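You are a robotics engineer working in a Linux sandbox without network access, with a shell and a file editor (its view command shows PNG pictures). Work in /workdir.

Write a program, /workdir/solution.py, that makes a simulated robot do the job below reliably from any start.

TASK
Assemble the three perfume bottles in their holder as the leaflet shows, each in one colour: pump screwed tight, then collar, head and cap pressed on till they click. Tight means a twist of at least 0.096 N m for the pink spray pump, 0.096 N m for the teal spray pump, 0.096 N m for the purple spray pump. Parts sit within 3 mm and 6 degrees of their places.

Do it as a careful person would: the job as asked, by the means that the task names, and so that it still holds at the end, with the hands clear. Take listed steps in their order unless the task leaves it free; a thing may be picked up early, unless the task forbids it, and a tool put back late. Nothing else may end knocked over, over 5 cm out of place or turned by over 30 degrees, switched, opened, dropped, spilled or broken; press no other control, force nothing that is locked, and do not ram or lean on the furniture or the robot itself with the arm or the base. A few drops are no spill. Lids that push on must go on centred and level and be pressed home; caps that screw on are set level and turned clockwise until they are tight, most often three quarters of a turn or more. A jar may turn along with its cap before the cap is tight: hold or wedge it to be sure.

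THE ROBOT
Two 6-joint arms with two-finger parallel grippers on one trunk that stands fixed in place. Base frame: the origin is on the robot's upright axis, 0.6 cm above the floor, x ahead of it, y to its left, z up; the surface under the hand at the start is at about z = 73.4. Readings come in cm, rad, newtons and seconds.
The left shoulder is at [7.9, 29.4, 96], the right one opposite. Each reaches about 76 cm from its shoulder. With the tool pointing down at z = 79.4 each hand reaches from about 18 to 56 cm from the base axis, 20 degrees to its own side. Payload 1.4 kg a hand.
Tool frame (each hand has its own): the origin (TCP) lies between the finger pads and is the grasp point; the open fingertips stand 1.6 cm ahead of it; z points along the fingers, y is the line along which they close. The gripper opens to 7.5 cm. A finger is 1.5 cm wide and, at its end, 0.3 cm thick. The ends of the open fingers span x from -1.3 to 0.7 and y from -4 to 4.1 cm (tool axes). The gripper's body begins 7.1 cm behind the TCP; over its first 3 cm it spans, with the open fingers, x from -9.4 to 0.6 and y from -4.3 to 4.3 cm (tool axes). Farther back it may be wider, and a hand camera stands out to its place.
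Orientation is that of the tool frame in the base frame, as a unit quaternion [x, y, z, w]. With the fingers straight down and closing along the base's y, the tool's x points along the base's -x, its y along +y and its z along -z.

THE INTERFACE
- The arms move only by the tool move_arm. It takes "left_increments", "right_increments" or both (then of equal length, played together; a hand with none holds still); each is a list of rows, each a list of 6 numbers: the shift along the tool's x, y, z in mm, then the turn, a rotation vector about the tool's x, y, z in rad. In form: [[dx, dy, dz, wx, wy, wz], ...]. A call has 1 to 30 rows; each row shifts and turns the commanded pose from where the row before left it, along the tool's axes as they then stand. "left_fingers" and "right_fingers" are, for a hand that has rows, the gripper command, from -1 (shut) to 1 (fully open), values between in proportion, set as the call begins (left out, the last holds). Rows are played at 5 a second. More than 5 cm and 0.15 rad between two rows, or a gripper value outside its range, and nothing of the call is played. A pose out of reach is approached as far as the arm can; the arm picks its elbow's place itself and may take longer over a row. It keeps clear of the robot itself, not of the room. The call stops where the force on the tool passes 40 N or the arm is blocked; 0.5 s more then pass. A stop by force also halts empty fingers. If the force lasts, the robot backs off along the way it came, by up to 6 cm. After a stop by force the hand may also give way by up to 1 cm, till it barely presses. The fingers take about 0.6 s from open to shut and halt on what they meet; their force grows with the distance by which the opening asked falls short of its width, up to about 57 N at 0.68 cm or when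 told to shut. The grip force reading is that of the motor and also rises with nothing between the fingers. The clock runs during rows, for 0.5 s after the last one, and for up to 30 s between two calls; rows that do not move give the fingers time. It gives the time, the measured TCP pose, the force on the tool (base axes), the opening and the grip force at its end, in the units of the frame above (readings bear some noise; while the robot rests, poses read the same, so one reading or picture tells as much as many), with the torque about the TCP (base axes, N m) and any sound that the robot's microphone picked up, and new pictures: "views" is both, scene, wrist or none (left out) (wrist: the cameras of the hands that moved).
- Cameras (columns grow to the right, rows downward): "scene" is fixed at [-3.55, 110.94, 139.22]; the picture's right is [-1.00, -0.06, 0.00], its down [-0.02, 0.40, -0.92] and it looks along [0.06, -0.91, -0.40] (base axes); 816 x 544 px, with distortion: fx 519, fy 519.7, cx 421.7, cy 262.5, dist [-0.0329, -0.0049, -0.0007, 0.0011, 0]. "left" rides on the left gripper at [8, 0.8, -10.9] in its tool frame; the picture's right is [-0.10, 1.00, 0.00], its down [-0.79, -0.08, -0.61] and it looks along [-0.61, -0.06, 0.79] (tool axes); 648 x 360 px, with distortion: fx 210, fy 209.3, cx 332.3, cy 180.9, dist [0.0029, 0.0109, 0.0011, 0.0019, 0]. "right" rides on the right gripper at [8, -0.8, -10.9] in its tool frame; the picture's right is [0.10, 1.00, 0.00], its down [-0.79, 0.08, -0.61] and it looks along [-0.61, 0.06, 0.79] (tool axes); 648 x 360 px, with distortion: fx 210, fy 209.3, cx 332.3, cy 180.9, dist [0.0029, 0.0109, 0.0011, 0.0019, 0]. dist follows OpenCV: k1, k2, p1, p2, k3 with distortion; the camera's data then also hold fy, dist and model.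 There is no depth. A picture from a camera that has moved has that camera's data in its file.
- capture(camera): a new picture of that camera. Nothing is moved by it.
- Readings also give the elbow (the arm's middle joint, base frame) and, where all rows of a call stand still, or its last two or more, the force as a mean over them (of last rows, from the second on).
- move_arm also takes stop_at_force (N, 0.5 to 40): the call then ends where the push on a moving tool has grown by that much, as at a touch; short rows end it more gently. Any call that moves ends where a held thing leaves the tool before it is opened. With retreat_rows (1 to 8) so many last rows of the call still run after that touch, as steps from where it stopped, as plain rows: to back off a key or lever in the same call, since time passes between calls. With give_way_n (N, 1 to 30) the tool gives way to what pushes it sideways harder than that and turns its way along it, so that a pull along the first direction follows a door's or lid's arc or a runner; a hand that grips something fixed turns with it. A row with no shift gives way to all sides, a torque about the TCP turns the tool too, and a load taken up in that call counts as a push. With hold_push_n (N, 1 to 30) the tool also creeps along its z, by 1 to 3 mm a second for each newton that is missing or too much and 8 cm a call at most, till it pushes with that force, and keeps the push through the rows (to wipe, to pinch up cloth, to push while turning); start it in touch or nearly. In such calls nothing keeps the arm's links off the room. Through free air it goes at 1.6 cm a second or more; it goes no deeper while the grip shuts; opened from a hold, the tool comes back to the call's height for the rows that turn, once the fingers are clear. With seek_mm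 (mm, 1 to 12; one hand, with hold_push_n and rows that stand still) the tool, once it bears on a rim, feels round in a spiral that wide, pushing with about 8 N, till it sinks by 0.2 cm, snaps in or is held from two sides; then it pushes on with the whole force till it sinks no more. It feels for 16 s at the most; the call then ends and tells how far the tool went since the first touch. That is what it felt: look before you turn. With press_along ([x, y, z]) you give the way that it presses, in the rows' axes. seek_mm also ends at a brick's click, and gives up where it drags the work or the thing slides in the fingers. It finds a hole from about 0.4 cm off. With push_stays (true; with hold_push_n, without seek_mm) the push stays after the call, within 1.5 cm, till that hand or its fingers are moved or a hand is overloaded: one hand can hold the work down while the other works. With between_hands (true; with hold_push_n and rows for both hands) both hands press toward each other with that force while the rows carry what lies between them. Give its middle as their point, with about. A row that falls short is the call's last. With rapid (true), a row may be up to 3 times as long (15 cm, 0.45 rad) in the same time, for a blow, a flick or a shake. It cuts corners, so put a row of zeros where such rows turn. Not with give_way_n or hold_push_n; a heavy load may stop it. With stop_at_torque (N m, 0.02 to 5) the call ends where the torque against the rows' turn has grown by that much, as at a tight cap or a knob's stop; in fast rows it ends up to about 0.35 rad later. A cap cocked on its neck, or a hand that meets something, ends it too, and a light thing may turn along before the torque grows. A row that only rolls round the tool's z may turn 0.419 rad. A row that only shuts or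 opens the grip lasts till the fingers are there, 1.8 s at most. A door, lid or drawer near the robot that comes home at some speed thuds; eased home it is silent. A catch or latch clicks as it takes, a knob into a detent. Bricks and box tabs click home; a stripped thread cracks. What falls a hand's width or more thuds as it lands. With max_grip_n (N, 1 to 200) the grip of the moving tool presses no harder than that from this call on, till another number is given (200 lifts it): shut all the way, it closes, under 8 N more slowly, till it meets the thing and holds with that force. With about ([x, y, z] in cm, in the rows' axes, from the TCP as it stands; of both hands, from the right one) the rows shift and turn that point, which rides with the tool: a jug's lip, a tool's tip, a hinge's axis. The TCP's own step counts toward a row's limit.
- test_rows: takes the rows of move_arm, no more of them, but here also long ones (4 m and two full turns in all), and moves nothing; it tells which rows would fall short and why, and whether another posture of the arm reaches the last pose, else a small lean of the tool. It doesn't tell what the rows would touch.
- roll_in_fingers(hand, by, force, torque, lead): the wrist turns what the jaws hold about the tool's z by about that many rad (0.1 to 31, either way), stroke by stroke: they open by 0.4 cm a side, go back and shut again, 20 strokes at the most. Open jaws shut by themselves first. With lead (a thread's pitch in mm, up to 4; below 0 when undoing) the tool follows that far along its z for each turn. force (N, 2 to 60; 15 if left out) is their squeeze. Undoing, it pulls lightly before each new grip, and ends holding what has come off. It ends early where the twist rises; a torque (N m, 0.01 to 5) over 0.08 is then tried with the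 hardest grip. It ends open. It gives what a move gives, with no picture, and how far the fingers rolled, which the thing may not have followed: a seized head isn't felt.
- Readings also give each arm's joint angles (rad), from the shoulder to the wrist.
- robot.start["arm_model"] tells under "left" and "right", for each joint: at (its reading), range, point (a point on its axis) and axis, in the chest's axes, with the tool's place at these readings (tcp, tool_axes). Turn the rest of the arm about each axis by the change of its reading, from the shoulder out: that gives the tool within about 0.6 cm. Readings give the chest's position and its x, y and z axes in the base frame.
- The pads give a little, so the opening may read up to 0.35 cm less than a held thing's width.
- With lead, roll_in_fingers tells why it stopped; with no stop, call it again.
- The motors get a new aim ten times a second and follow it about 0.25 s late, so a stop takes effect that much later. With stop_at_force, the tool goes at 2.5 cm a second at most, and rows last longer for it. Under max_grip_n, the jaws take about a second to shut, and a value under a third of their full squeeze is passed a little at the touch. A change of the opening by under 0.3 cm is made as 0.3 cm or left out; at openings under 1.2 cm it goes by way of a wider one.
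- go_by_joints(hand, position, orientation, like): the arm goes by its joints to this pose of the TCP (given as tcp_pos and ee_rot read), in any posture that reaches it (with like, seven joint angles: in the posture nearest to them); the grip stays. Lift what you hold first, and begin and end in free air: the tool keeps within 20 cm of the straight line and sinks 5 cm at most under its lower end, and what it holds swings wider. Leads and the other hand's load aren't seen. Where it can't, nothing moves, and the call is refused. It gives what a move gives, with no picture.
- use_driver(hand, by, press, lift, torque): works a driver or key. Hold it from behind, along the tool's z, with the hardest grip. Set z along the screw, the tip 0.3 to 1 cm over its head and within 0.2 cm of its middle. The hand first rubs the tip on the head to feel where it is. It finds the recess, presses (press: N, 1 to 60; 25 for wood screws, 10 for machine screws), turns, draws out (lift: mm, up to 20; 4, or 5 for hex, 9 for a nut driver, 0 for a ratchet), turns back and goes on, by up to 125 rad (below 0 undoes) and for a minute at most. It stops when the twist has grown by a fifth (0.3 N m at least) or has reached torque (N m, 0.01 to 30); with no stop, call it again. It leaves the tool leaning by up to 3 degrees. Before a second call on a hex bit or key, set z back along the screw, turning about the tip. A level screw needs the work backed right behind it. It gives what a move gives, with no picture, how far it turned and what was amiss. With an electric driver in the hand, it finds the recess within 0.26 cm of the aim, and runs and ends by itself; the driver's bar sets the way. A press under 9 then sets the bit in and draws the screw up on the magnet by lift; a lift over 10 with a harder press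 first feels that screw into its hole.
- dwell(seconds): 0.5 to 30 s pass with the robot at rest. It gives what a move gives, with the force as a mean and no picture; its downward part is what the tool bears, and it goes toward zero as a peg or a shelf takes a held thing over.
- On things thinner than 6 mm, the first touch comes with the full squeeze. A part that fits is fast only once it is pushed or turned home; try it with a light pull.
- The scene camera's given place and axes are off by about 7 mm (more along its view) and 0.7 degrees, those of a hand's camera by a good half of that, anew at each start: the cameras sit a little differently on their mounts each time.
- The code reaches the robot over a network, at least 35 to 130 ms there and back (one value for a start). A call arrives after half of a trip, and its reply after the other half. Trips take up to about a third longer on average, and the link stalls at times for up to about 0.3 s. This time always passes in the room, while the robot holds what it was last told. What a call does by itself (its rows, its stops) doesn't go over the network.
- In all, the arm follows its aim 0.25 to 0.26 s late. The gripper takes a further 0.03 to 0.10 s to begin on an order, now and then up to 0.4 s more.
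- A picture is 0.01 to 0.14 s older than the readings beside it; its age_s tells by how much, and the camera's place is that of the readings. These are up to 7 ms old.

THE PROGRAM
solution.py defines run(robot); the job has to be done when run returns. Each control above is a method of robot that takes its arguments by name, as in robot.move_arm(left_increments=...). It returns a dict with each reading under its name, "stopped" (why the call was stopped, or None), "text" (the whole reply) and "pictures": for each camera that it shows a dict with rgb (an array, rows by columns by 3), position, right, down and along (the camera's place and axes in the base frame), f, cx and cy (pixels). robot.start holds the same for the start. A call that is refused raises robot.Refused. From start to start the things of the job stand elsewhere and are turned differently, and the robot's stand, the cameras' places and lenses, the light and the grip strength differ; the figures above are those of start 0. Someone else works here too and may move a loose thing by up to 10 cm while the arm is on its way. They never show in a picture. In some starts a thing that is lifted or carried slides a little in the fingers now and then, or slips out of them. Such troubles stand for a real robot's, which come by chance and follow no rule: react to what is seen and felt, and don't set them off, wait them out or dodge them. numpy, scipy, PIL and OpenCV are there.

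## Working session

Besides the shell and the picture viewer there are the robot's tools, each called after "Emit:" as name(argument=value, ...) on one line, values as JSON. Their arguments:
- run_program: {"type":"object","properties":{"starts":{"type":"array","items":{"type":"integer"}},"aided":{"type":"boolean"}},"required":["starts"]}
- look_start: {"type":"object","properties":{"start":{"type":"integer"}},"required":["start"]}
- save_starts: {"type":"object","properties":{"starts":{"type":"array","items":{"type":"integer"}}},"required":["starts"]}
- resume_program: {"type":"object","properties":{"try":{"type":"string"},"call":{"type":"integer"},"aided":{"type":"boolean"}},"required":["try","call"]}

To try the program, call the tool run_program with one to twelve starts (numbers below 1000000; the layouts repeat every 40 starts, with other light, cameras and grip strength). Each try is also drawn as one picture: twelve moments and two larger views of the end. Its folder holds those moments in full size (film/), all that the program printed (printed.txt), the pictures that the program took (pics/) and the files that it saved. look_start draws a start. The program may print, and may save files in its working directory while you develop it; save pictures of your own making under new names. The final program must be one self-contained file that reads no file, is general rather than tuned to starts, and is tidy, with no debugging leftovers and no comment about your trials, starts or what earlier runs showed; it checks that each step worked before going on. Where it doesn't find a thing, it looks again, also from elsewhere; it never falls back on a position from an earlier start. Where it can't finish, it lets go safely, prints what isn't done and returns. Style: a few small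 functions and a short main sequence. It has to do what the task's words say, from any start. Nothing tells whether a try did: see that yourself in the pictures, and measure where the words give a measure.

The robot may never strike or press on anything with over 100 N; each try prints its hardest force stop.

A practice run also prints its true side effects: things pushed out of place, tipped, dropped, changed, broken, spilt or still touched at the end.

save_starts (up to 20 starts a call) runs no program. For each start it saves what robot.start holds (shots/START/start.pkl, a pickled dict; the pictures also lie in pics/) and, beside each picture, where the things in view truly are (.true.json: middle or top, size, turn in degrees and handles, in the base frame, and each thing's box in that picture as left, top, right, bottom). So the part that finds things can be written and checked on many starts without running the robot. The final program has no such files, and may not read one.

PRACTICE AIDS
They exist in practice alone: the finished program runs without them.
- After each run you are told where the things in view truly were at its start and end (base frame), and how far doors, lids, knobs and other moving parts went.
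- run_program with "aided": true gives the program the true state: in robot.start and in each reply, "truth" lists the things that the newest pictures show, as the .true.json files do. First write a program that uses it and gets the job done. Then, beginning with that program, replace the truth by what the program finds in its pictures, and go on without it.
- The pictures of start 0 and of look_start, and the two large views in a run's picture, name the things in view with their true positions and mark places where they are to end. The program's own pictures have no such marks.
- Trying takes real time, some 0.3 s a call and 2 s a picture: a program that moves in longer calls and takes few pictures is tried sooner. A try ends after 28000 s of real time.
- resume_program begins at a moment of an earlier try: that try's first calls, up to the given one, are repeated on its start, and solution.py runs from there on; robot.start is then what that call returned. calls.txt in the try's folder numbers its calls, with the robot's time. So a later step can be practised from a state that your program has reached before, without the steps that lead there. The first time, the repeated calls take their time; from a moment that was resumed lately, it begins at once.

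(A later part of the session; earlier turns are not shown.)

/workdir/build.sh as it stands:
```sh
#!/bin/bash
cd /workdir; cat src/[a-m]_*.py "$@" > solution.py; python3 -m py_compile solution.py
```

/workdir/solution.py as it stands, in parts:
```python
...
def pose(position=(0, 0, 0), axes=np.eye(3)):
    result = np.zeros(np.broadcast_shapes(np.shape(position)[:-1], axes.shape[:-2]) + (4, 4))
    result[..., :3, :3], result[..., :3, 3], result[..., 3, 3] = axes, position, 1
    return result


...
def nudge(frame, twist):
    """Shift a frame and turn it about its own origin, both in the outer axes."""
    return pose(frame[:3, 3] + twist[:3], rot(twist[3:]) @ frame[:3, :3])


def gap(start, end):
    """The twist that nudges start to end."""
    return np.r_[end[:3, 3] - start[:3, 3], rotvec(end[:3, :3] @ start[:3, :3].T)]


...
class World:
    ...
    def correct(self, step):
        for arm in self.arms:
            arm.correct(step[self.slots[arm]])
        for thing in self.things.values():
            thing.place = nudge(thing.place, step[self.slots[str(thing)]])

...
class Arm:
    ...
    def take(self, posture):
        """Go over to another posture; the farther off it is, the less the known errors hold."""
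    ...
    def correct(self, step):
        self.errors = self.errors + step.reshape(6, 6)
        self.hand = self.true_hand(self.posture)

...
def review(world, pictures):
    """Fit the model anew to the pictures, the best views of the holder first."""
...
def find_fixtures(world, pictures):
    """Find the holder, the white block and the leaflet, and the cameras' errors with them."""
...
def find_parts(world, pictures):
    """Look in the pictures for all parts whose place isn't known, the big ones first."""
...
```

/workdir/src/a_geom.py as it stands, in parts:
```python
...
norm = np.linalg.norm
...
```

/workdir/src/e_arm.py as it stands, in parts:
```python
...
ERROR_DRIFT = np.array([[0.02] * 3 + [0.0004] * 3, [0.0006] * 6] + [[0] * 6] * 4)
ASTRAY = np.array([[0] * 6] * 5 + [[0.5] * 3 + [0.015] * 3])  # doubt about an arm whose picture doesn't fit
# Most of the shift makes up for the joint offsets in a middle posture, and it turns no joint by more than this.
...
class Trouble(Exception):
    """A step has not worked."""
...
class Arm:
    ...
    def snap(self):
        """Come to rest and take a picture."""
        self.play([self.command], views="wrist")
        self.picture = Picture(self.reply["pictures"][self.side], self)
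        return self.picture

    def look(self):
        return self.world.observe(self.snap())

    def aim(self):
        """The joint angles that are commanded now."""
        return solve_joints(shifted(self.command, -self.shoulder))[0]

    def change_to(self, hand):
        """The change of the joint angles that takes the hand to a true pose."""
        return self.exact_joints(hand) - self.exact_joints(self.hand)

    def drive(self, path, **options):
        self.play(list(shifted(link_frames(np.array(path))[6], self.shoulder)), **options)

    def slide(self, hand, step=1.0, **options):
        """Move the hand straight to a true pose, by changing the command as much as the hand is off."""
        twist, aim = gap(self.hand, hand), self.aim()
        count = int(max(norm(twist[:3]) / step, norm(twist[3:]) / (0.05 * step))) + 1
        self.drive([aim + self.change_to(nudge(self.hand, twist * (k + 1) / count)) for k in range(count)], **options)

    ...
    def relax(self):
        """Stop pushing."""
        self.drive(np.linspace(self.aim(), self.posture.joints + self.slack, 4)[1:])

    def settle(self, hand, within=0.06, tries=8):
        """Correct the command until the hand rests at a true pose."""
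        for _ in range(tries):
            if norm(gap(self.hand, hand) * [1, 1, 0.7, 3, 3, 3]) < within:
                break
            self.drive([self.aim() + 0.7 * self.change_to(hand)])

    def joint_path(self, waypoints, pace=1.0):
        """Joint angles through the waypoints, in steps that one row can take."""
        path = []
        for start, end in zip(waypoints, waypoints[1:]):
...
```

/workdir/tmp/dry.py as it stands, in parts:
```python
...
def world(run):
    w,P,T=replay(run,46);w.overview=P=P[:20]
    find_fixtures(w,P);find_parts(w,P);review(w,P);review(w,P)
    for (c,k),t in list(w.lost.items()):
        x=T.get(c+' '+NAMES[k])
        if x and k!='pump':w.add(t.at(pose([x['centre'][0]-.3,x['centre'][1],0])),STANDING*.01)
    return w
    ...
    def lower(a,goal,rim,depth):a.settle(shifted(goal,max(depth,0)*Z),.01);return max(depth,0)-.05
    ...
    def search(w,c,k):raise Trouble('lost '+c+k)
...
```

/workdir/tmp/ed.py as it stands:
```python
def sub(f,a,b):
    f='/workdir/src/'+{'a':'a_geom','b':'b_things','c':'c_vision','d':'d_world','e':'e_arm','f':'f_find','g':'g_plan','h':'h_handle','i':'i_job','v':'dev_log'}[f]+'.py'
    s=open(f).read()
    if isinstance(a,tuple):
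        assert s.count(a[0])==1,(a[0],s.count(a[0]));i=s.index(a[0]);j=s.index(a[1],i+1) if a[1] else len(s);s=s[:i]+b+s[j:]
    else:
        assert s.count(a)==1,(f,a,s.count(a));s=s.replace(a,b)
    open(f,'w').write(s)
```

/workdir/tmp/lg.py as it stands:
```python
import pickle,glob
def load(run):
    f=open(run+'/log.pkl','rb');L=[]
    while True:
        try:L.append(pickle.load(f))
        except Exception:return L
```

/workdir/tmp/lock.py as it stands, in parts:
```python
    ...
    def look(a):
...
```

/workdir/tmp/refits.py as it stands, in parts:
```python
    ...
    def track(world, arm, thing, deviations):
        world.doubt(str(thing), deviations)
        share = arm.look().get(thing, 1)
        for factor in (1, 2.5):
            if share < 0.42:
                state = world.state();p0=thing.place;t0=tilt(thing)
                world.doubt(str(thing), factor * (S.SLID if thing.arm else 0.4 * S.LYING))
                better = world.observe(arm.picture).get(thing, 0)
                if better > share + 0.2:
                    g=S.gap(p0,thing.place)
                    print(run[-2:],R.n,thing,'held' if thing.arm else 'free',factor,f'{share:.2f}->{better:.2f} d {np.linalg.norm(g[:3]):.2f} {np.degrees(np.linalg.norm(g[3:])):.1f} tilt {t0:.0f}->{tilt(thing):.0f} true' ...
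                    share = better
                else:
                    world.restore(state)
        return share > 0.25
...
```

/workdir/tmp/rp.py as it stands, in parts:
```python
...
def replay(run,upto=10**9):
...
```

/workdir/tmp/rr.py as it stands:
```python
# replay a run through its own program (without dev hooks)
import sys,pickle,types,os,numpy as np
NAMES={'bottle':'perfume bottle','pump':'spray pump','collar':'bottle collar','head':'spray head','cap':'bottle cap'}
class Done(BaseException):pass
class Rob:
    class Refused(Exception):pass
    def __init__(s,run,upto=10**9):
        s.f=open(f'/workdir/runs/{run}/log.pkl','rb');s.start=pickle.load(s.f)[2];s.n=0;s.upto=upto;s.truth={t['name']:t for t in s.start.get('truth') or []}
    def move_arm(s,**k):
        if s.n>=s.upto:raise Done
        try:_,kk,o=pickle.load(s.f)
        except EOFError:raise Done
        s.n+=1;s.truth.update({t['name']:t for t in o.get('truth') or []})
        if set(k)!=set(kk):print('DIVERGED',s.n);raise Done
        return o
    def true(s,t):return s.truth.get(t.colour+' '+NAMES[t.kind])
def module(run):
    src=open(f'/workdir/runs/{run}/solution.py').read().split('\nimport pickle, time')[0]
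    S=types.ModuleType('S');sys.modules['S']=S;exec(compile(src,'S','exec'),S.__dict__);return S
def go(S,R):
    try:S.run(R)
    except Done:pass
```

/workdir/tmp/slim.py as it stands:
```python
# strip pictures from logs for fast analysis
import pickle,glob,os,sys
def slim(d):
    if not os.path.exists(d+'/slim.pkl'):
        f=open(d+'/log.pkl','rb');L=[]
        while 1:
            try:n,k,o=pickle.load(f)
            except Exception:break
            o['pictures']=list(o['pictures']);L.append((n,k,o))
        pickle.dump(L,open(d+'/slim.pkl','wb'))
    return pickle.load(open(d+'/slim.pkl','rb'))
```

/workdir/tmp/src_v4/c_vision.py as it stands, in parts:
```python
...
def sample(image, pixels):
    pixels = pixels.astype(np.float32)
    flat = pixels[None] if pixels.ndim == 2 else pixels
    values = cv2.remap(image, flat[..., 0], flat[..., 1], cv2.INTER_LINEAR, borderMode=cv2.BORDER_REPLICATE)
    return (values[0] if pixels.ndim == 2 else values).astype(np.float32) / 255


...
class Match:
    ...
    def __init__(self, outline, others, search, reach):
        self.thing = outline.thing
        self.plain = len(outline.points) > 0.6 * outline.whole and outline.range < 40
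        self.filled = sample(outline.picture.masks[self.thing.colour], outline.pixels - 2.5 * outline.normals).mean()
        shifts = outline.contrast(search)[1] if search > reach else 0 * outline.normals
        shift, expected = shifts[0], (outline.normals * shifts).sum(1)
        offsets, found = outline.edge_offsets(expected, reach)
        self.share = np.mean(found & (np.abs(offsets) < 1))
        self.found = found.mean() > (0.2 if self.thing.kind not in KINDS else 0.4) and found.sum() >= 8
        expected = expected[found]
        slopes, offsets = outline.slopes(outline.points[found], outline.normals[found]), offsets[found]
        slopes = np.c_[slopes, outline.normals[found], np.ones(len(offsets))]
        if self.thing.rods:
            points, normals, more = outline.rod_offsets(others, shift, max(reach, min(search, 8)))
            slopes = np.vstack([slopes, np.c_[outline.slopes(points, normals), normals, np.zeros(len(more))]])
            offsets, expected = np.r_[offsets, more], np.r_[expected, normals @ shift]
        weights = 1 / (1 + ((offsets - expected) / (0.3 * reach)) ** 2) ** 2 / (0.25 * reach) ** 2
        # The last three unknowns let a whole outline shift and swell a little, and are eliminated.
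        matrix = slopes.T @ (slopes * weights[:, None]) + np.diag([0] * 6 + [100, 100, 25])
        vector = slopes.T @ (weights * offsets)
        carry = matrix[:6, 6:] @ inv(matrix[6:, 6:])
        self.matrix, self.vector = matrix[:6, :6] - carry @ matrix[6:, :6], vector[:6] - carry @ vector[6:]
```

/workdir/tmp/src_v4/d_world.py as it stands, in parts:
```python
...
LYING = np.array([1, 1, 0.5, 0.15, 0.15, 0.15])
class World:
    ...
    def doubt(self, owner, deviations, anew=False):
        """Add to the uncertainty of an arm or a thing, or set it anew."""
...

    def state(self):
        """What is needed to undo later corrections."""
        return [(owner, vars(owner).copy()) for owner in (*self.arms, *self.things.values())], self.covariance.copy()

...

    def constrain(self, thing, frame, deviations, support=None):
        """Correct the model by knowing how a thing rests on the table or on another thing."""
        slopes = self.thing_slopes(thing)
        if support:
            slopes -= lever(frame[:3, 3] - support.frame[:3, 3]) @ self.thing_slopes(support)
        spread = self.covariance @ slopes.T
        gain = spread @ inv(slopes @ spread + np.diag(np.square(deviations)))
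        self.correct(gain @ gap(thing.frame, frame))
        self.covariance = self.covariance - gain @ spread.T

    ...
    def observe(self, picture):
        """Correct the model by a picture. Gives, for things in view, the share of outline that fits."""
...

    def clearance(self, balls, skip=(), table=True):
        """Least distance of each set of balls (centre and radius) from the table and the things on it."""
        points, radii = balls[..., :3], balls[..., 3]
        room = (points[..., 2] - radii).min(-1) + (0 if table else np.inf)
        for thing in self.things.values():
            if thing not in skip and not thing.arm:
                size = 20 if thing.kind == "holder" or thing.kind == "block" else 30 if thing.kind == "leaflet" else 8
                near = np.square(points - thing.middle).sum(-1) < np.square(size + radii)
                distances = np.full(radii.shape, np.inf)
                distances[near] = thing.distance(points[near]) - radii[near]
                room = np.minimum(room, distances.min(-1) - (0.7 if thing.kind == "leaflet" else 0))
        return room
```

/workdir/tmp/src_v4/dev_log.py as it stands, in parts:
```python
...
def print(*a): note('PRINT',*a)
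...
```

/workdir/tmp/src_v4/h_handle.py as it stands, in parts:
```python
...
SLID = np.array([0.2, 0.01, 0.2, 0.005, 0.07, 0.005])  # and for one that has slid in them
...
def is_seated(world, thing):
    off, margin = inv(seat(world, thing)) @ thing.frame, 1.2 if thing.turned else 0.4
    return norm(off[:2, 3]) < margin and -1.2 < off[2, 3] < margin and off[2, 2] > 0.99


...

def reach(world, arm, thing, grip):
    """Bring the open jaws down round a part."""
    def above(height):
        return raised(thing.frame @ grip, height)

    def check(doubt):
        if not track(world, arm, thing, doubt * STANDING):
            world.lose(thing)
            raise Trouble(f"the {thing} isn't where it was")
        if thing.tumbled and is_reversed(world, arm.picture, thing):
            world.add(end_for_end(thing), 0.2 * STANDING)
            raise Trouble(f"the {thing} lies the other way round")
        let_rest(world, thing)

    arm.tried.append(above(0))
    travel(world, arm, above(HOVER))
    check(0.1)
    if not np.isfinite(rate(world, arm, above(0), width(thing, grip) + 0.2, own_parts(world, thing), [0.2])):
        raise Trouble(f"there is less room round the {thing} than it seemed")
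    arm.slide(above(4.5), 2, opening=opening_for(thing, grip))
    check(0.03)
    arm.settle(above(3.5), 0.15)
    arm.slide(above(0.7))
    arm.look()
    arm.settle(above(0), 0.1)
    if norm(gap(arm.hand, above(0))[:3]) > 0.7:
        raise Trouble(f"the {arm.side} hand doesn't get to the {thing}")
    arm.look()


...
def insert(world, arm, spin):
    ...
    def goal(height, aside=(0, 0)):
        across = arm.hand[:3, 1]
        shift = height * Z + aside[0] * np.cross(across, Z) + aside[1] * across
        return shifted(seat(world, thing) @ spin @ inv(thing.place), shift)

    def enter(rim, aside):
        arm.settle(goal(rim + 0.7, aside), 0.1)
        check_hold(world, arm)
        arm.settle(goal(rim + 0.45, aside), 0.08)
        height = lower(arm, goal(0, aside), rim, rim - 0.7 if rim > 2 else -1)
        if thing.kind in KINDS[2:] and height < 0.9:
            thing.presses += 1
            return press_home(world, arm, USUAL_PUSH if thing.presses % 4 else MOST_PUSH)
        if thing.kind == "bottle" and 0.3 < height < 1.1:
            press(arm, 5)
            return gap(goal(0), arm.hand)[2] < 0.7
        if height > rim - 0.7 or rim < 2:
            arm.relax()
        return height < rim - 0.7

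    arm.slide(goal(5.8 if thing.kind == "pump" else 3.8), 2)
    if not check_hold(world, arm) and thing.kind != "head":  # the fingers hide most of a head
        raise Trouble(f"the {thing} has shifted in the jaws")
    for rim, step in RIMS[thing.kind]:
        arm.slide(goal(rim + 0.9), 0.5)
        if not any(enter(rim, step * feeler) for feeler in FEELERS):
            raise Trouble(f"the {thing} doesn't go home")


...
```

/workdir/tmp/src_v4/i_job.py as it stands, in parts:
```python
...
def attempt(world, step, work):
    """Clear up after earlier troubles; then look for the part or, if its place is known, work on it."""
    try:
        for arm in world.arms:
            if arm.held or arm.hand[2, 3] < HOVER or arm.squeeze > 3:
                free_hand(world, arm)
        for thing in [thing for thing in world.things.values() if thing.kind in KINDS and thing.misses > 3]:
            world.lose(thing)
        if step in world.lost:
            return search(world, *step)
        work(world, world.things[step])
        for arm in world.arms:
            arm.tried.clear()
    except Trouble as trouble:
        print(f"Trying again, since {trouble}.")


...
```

View /workdir/tmp/a.png

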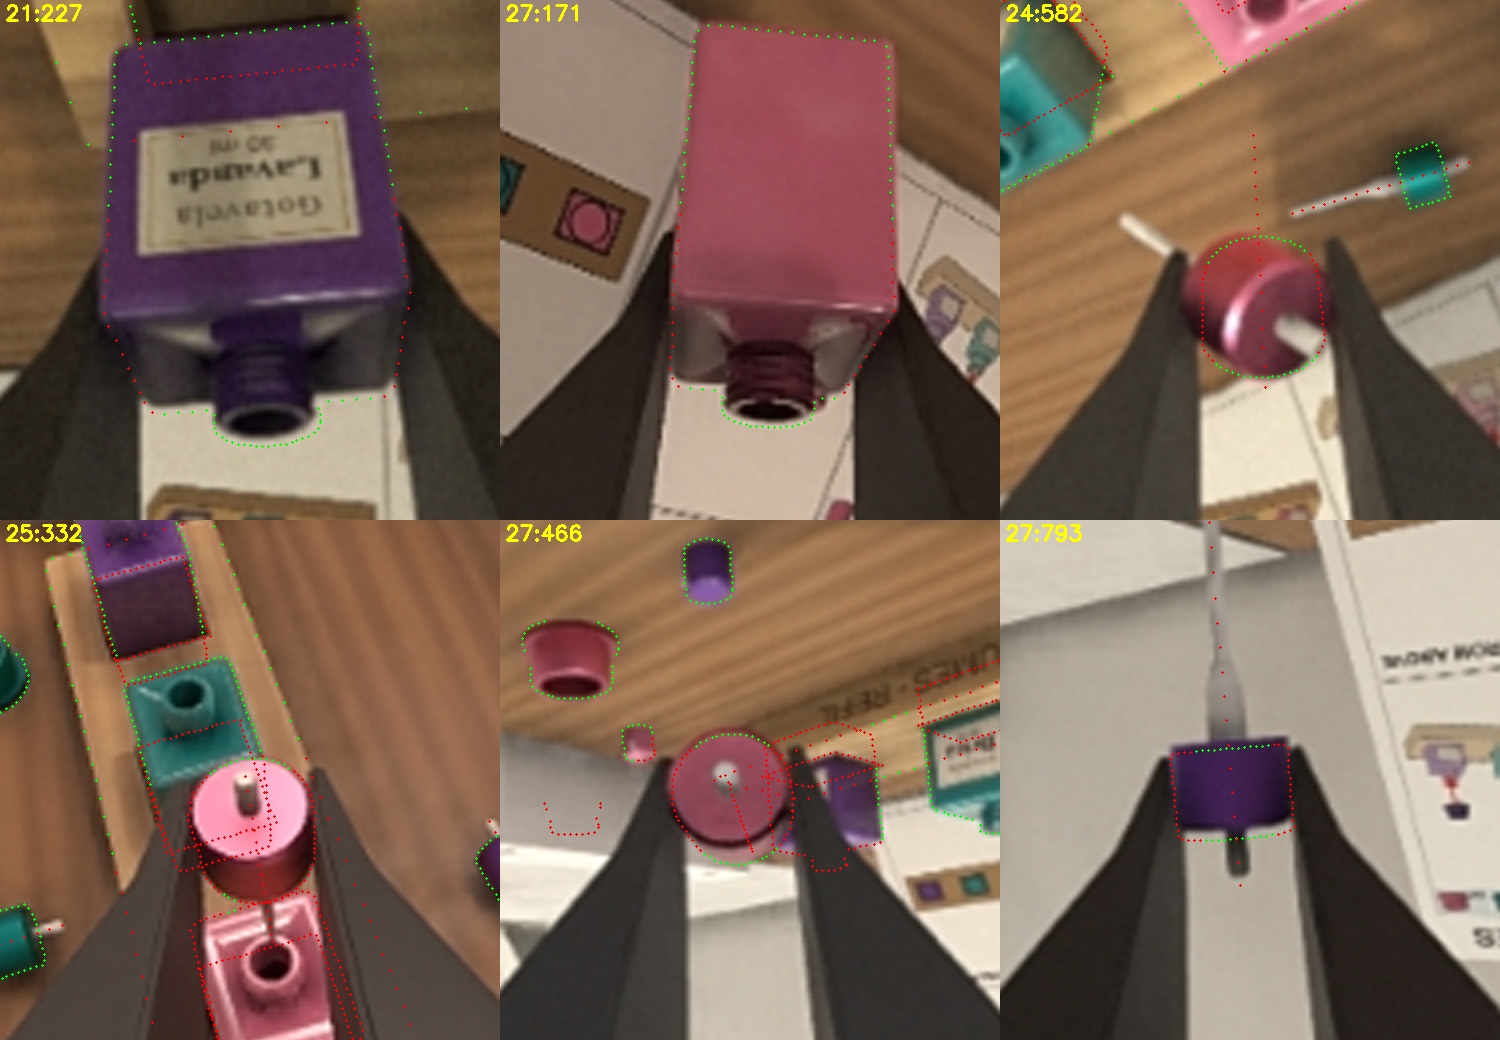

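```bash
cd /workdir && rm -rf tmp/src_v5 && cp -r src tmp/src_v5 && cat > tmp/e1.py <<'E'
from ed import sub
sub('c','''        self.share = np.mean(found & (np.abs(offsets) < 1))
''','''        inner, outer = (sample(outline.picture.rgb, outline.pixels + d * outline.normals).max(1) for d in (-1.2, 1.2))
        self.share = np.mean(found & (np.abs(offsets) < 1) | (inner < 0.6 * outer))  # a face may mirror the black hand
''')
sub('d',('    def state(self):','    def constrain('),'')
sub('d','''    def clearance(self, balls''','''    def refit(self, picture, shares, things, owner, deviations):
        """Where things fit a picture badly, try with more doubt about an arm or a thing; undo that unless it helps."""
        def fit(shares):
            return np.mean([shares.get(thing, 0) for thing in things])

        if not things or fit(shares) > 0.3:
            return shares
        states, covariance = {each: vars(each).copy() for each in (*self.arms, *self.things.values())}, self.covariance.copy()
        self.doubt(owner, deviations)
        better = self.observe(picture)
        if fit(better) > fit(shares) + 0.25:
            return better
        self.covariance = covariance
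        for each, state in states.items():
            vars(each).update(state)
        return shares

    def clearance(self, balls''')
sub('e','''ASTRAY = np.array([[0] * 6] * 5 + [[0.5] * 3 + [0.015] * 3])''','''ASTRAY = np.array([[0.5] * 3 + [0] * 3, [0.012] * 6] + [[0] * 6] * 4)''')
sub('e','''        return self.world.observe(self.snap())
''','''        """Correct the model by a new picture. Gives, for things in view, the share of outline that fits."""
        shares = self.world.observe(self.snap())
        landmarks = [thing for thing in shares if not thing.arm]
        return self.world.refit(self.picture, shares, landmarks if len(landmarks) > 1 else [], self, ASTRAY.ravel())
''')
sub('e','''            self.drive([self.aim() + 0.7 * self.change_to(hand)])
''','''            self.drive([self.aim() + 0.7 * self.change_to(hand)])
            if norm(self.force) > 17:
                self.relax()
                raise Trouble(f"something is in the {self.side} hand's way")
''')
sub('h',('    share = arm.look().get(thing, 1)','def reach('),'''    shares = arm.look()
    for factor in (1, 2.5) if thing in shares else ():
        shares = world.refit(arm.picture, shares, [thing], str(thing), factor * (SLID if thing.arm else 0.4 * LYING))
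    return shares.get(thing, 1) > 0.25


''')
sub('h','''        height = lower(arm, goal(0, aside), rim, rim - 0.7 if rim > 2 else -1)
''','''        passed = rim - (1.3 if rim > 2 else 0.7)
        height = lower(arm, goal(0, aside), rim, passed if rim > 2 else -1)
''')
sub('h',('        if thing.kind == "bottle" and 0.3 < height < 1.1:','    arm.slide(goal(5.8'),'''        if height > passed or rim < 2:
            arm.relax()
        if thing.kind == "bottle" and 0.28 < height < passed:
            raise Trouble(f"the {thing} hangs askew")
        return height < passed

''')
sub('h','1.2 if thing.turned else 0.4','1.0 if thing.kind == "pump" else 0.4')
sub('i','''        if step in world.lost:
            return search(world, *step)
''','''        for needed in (step, (step[0], "bottle")):
            if needed in world.lost:
                return search(world, *needed)
''')
E
cd tmp && python3 e1.py && cd .. && ./build.sh && cat tmp/dry.py && cat tmp/lock.py; python3 - <<'E'
import sys;sys.path[:0]=['/workdir/tmp']
from slim import *
import numpy as np
for run in sorted(glob.glob('/workdir/runs/029_*')):
    L=slim(run)
    F=np.array([(i,np.linalg.norm(o[('left' if 'left_increments' in k else 'right')+'_ft_force'])) for i,(_,k,o) in enumerate(L) if i and len(k.get('left_increments',k.get('right_increments')))==1 and not o['pictures']])
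    print(run[-2:],np.percentile(F[:,1],[50,90,99]).round(1),F[F[:,1]>12].round().astype(int).tolist()[:12])
E
```

```text
from rp import *
import solution as S,multiprocessing,traceback,os,pickle
def world(run):
    w,P,T=replay(run,46);w.overview=P=P[:20]
    find_fixtures(w,P);find_parts(w,P);review(w,P);review(w,P)
    for (c,k),t in list(w.lost.items()):
        x=T.get(c+' '+NAMES[k])
        if x and k!='pump':w.add(t.at(pose([x['centre'][0]-.3,x['centre'][1],0])),STANDING*.01)
    return w
def one(run):
    out=[];s=run.split('start')[1];t0=time.time()
    w=world(run)
    def play(a,commands,opening=None,**k):
        a.command=a.reading=commands[-1];a.squeeze=0
        if opening is not None:a.opening=opening
        a.take(Posture(a.aim(),np.zeros(6)))
    Arm.play=play;Arm.look=lambda a:{}
    for a in w.arms:a.command=a.reading
    S.shut=lambda a,size,f:setattr(a,'opening',size)
    def lower(a,goal,rim,depth):a.settle(shifted(goal,max(depth,0)*Z),.01);return max(depth,0)-.05
    S.lower=lower;S.press_home=lambda w,a,f:True;S.print=lambda x:out.append('!'+x[20:])
    def search(w,c,k):raise Trouble('lost '+c+k)
    S.search=search;S.stroke=lambda a,p,path:setattr(p,"turned",20) or True
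    lean=lambda h:round(float(np.degrees(np.arctan2(-h[2,0],-h[2,2]))))
    pm,ps,ca=S.plan_move,S.plan_strokes,S.carry
    def plan_move(w,t,aside=False):
        r=pm(w,t,aside)
        if not r[0] or r[0].score<4.5 or aside or (not r[1] and (t.kind!='pump' or awkwardness(t,r[0].grip))): out.append(f"{t.colour[:2]}-{t.kind[:4]}:"+(f"{r[0].score:.1f}{r[0].arm.side[0]}{lean(t.frame@r[0].grip)}{'t' if width(t,r[0].grip)<1 else 'o' if awkwardness(t,r[0].grip) else ''}>{lean(r[0].grip) if r[1] else 'T'}" if r[0] else 'NONE'))
        return r
    def plan_strokes(w,p):r=ps(w,p);len(r[1])<12 and out.append(f"S{len(r[1])}/{lean(r[1][0])}");return r
    S.plan_move,S.plan_strokes=plan_move,plan_strokes
    try:S.fetch_early(w);out.append("|");S.assemble(w)
    except Exception:out.append(traceback.format_exc())
    o=[x for i,x in enumerate(out) if out[:i].count(x)<2 or x[0]=='S']
    return f"{s} left {len(steps_left(w))} {time.time()-t0:.0f}s "+' '.join(o)
if __name__=='__main__':
    for r in multiprocessing.Pool(2,maxtasksperchild=1).imap(one,sorted(sum([glob.glob('/workdir/runs/'+a) for a in sys.argv[1:]],[]),key=lambda r:int(r.split('start')[1]))):print(r,flush=True)
from rr import *
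import multiprocessing,glob,copy
np.set_printoptions(precision=3,suppress=True,linewidth=190)
def one(a):
    run,calls=a
    S=module(run);R=Rob(run,max(calls)+1);S.print=lambda *a:None;out=[]
    def look(a):
        a.snap();w=a.world
        if R.n in calls:
            st=w.state();h=a.hand
            q=np.array(a.reply[a.side+'_joint angles'])
            for _ in range(3):
                d=np.zeros((6,6));d[5]=[.7]*3+[.04]*3;w.fade(w.slots[a][-6:],0);w.doubt(a,d.ravel());r=w.observe(a.picture)
            tw=S.gap(h,a.hand);dq=np.linalg.solve(S.joint_twists(a.posture.joints),tw)
            out.append(f"{run} {R.n} {a.side} q {a.posture.joints.round(2)} rep {q.round(2)} tq {a.posture.torques.round(1)}\n     share {np.mean(list(r.values())):.2f} twist {tw} dq {dq} F {a.force} age {a.reply['pictures'][a.side].get('age_s')}")
            w.restore(st)
        return w.observe(a.picture)
    S.Arm.look=look
    go(S,R);return '\n'.join(out)
for r in multiprocessing.Pool(2,maxtasksperchild=1).map(one,[('029_start23',[99,101,112,114,116,143,147,149,152,479,494,496,500,523]),('029_start27',[101,103,520,527,529,545]),('029_start24',[329,332,364,452])],1):print(r)
21 [ 2.9  9.4 12.8] [[47, 12], [231, 13], [236, 13], [244, 14], [250, 13], [258, 12], [722, 12], [760, 12], [763, 13], [785, 13], [797, 12], [804, 12]]
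22 [2.1 6.1 9.4] []
23 [ 3.6 17.2 19.2] [[107, 14], [258, 12], [278, 12], [321, 13], [529, 13], [530, 12], [532, 13], [533, 13], [534, 12], [535, 13], [536, 13], [537, 13]]
24 [ 2.4  7.2 11.6] [[270, 13], [449, 13], [450, 13], [451, 13], [453, 13], [454, 14], [455, 14], [457, 13], [699, 14], [701, 14]]
25 [2.  5.4 8.3] []
26 [ 2.1  6.4 10.1] [[1380, 12]]
27 [ 2.8  8.3 12.3] [[64, 12], [73, 13], [85, 12], [87, 13], [184, 12], [201, 12], [492, 13], [494, 12], [496, 13], [498, 12], [499, 14], [1009, 12]]
28 [ 2.7  8.5 12.5] [[52, 12], [53, 13], [95, 14], [155, 14], [302, 13], [303, 12], [414, 12], [415, 12], [418, 12], [727, 12], [752, 13], [762, 12]]
```

```bash
cd /workdir && python3 - <<'E'
import sys;sys.path[:0]=['/workdir/tmp','/workdir']
from slim import *
from solution import *
for run in sorted(glob.glob('/workdir/runs/02[359]_*')):
    L=slim(run);D=[]
    rd=lambda o,s:pose(o[s+'_tcp_pos'],Rotation.from_quat(o[s+'_ee_rot']).as_matrix())
    C={s:rd(L[0][2],s) for s in('left','right')}
    for i,(_,k,o) in enumerate(L):
        if not i:continue
        s='left' if 'left_increments' in k else 'right'
        for r in k[s+'_increments']:C[s]=C[s]@nudge(pose(),np.array(r)/[10,10,10,1,1,1])
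        if o['stopped'] or 'out of reach' in o['text']:C[s]=rd(o,s)
        if len(k[s+'_increments'])==1 and not o['pictures']:D.append((i,norm(o[s+'_ft_force']),norm(gap(C[s],rd(o,s))[:3]),o[s+'_ft_force'][2]))
    D=np.array(D);print(run[-11:],np.percentile(D[:,1],[90,99,100]).round(0),np.percentile(D[:,2],[50,90,99,100]).round(1),np.percentile(D[:,3],[99,100]).round(0),D[D[:,2].argmax(),0])
E
```

```text
023_start12 [ 7. 11. 13.] [0.3 0.7 1.7 4.1] [5. 7.] 1658.0
023_start13 [ 6.  9. 11.] [0.2 0.5 0.9 1.2] [3. 4.] 731.0
023_start14 [ 7. 12. 13.] [0.3 0.7 1.1 1.6] [4. 6.] 2404.0
023_start15 [ 8. 12. 15.] [0.6 1.  1.6 8.3] [ 5. 13.] 1905.0
023_start16 [ 7. 11. 13.] [0.3 0.6 1.  1.4] [4. 8.] 1933.0
023_start17 [ 8. 13. 14.] [0.3 0.7 1.2 1.5] [3. 6.] 148.0
023_start18 [ 7. 10. 11.] [0.3 0.5 0.9 1.2] [4. 5.] 683.0
023_start19 [ 6. 11. 18.] [0.4 0.7 4.  9.2] [ 9. 18.] 357.0
025_start20 [ 6.  9. 11.] [0.2 0.6 1.2 1.4] [6. 8.] 285.0
025_start21 [ 8. 12. 13.] [0.2 0.6 1.2 1.6] [5. 7.] 2775.0
025_start22 [ 6. 10. 13.] [0.2 0.6 1.2 1.5] [6. 7.] 604.0Traceback (most recent call last):
  File "<stdin>", line 14, in <module>
IndexError: too many indices for array: array is 1-dimensional, but 2 were indexed
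```

```bash
cd /workdir && cat > tmp/e2.py <<'E'
from ed import sub
sub('e','if norm(self.force) > 17:','if norm(gap(self.command, self.reading)[:3]) > 3.5:')
E
cd tmp && python3 e2.py && cd .. && ./build.sh && export OMP_NUM_THREADS=1 && cd tmp && python3 dry.py 029_start21 029_start23 | cut -c1-400 && cat > relock.py <<'E'
# replay the survey and knock the arm model off
from rp import *
import solution as S,sys
w,P,T=replay('/workdir/runs/029_start23',46);w.overview=P=P[:20]
find_fixtures(w,P);find_parts(w,P);review(w,P);review(w,P)
rng=np.random.default_rng(0)
for p in P[3:10]:
    a=p.arm;a.take(p.posture);a.snap=lambda:setattr(a,'picture',p) or p
    r0=a.look();h=a.hand;e=np.zeros((6,6));e[0,:3]=rng.normal(size=3)*[1,1,.4];a.correct(e.ravel());d=norm(gap(h,a.hand)[:3])
    r=a.look();print(f'{np.mean(list(r0.values())):.2f} off {d:.2f} -> {norm(gap(h,a.hand)[:3]):.2f} share {np.mean(list(r.values())):.2f}')
E
python3 relock.py
```

```text
21 left 0 43s pi-pump:3.3r24t>T |
23 left 4 51s te-pump:3.2r18t>T !lost purplepump. !lost purplepump. te-coll:6.1r36>T | S11/36 S10/30
1.00 off 0.30 -> 0.30 share 0.51
0.87 off 0.53 -> 0.07 share 0.86
0.86 off 1.61 -> 0.03 share 0.86
0.86 off 1.35 -> 0.03 share 0.87
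0.92 off 2.32 -> 0.02 share 0.92
0.93 off 0.88 -> 0.03 share 0.93
0.92 off 1.09 -> 0.40 share 0.93
```

```bash
cd /workdir && ./build.sh src/dev_log.py
```

```text
(no output)
```

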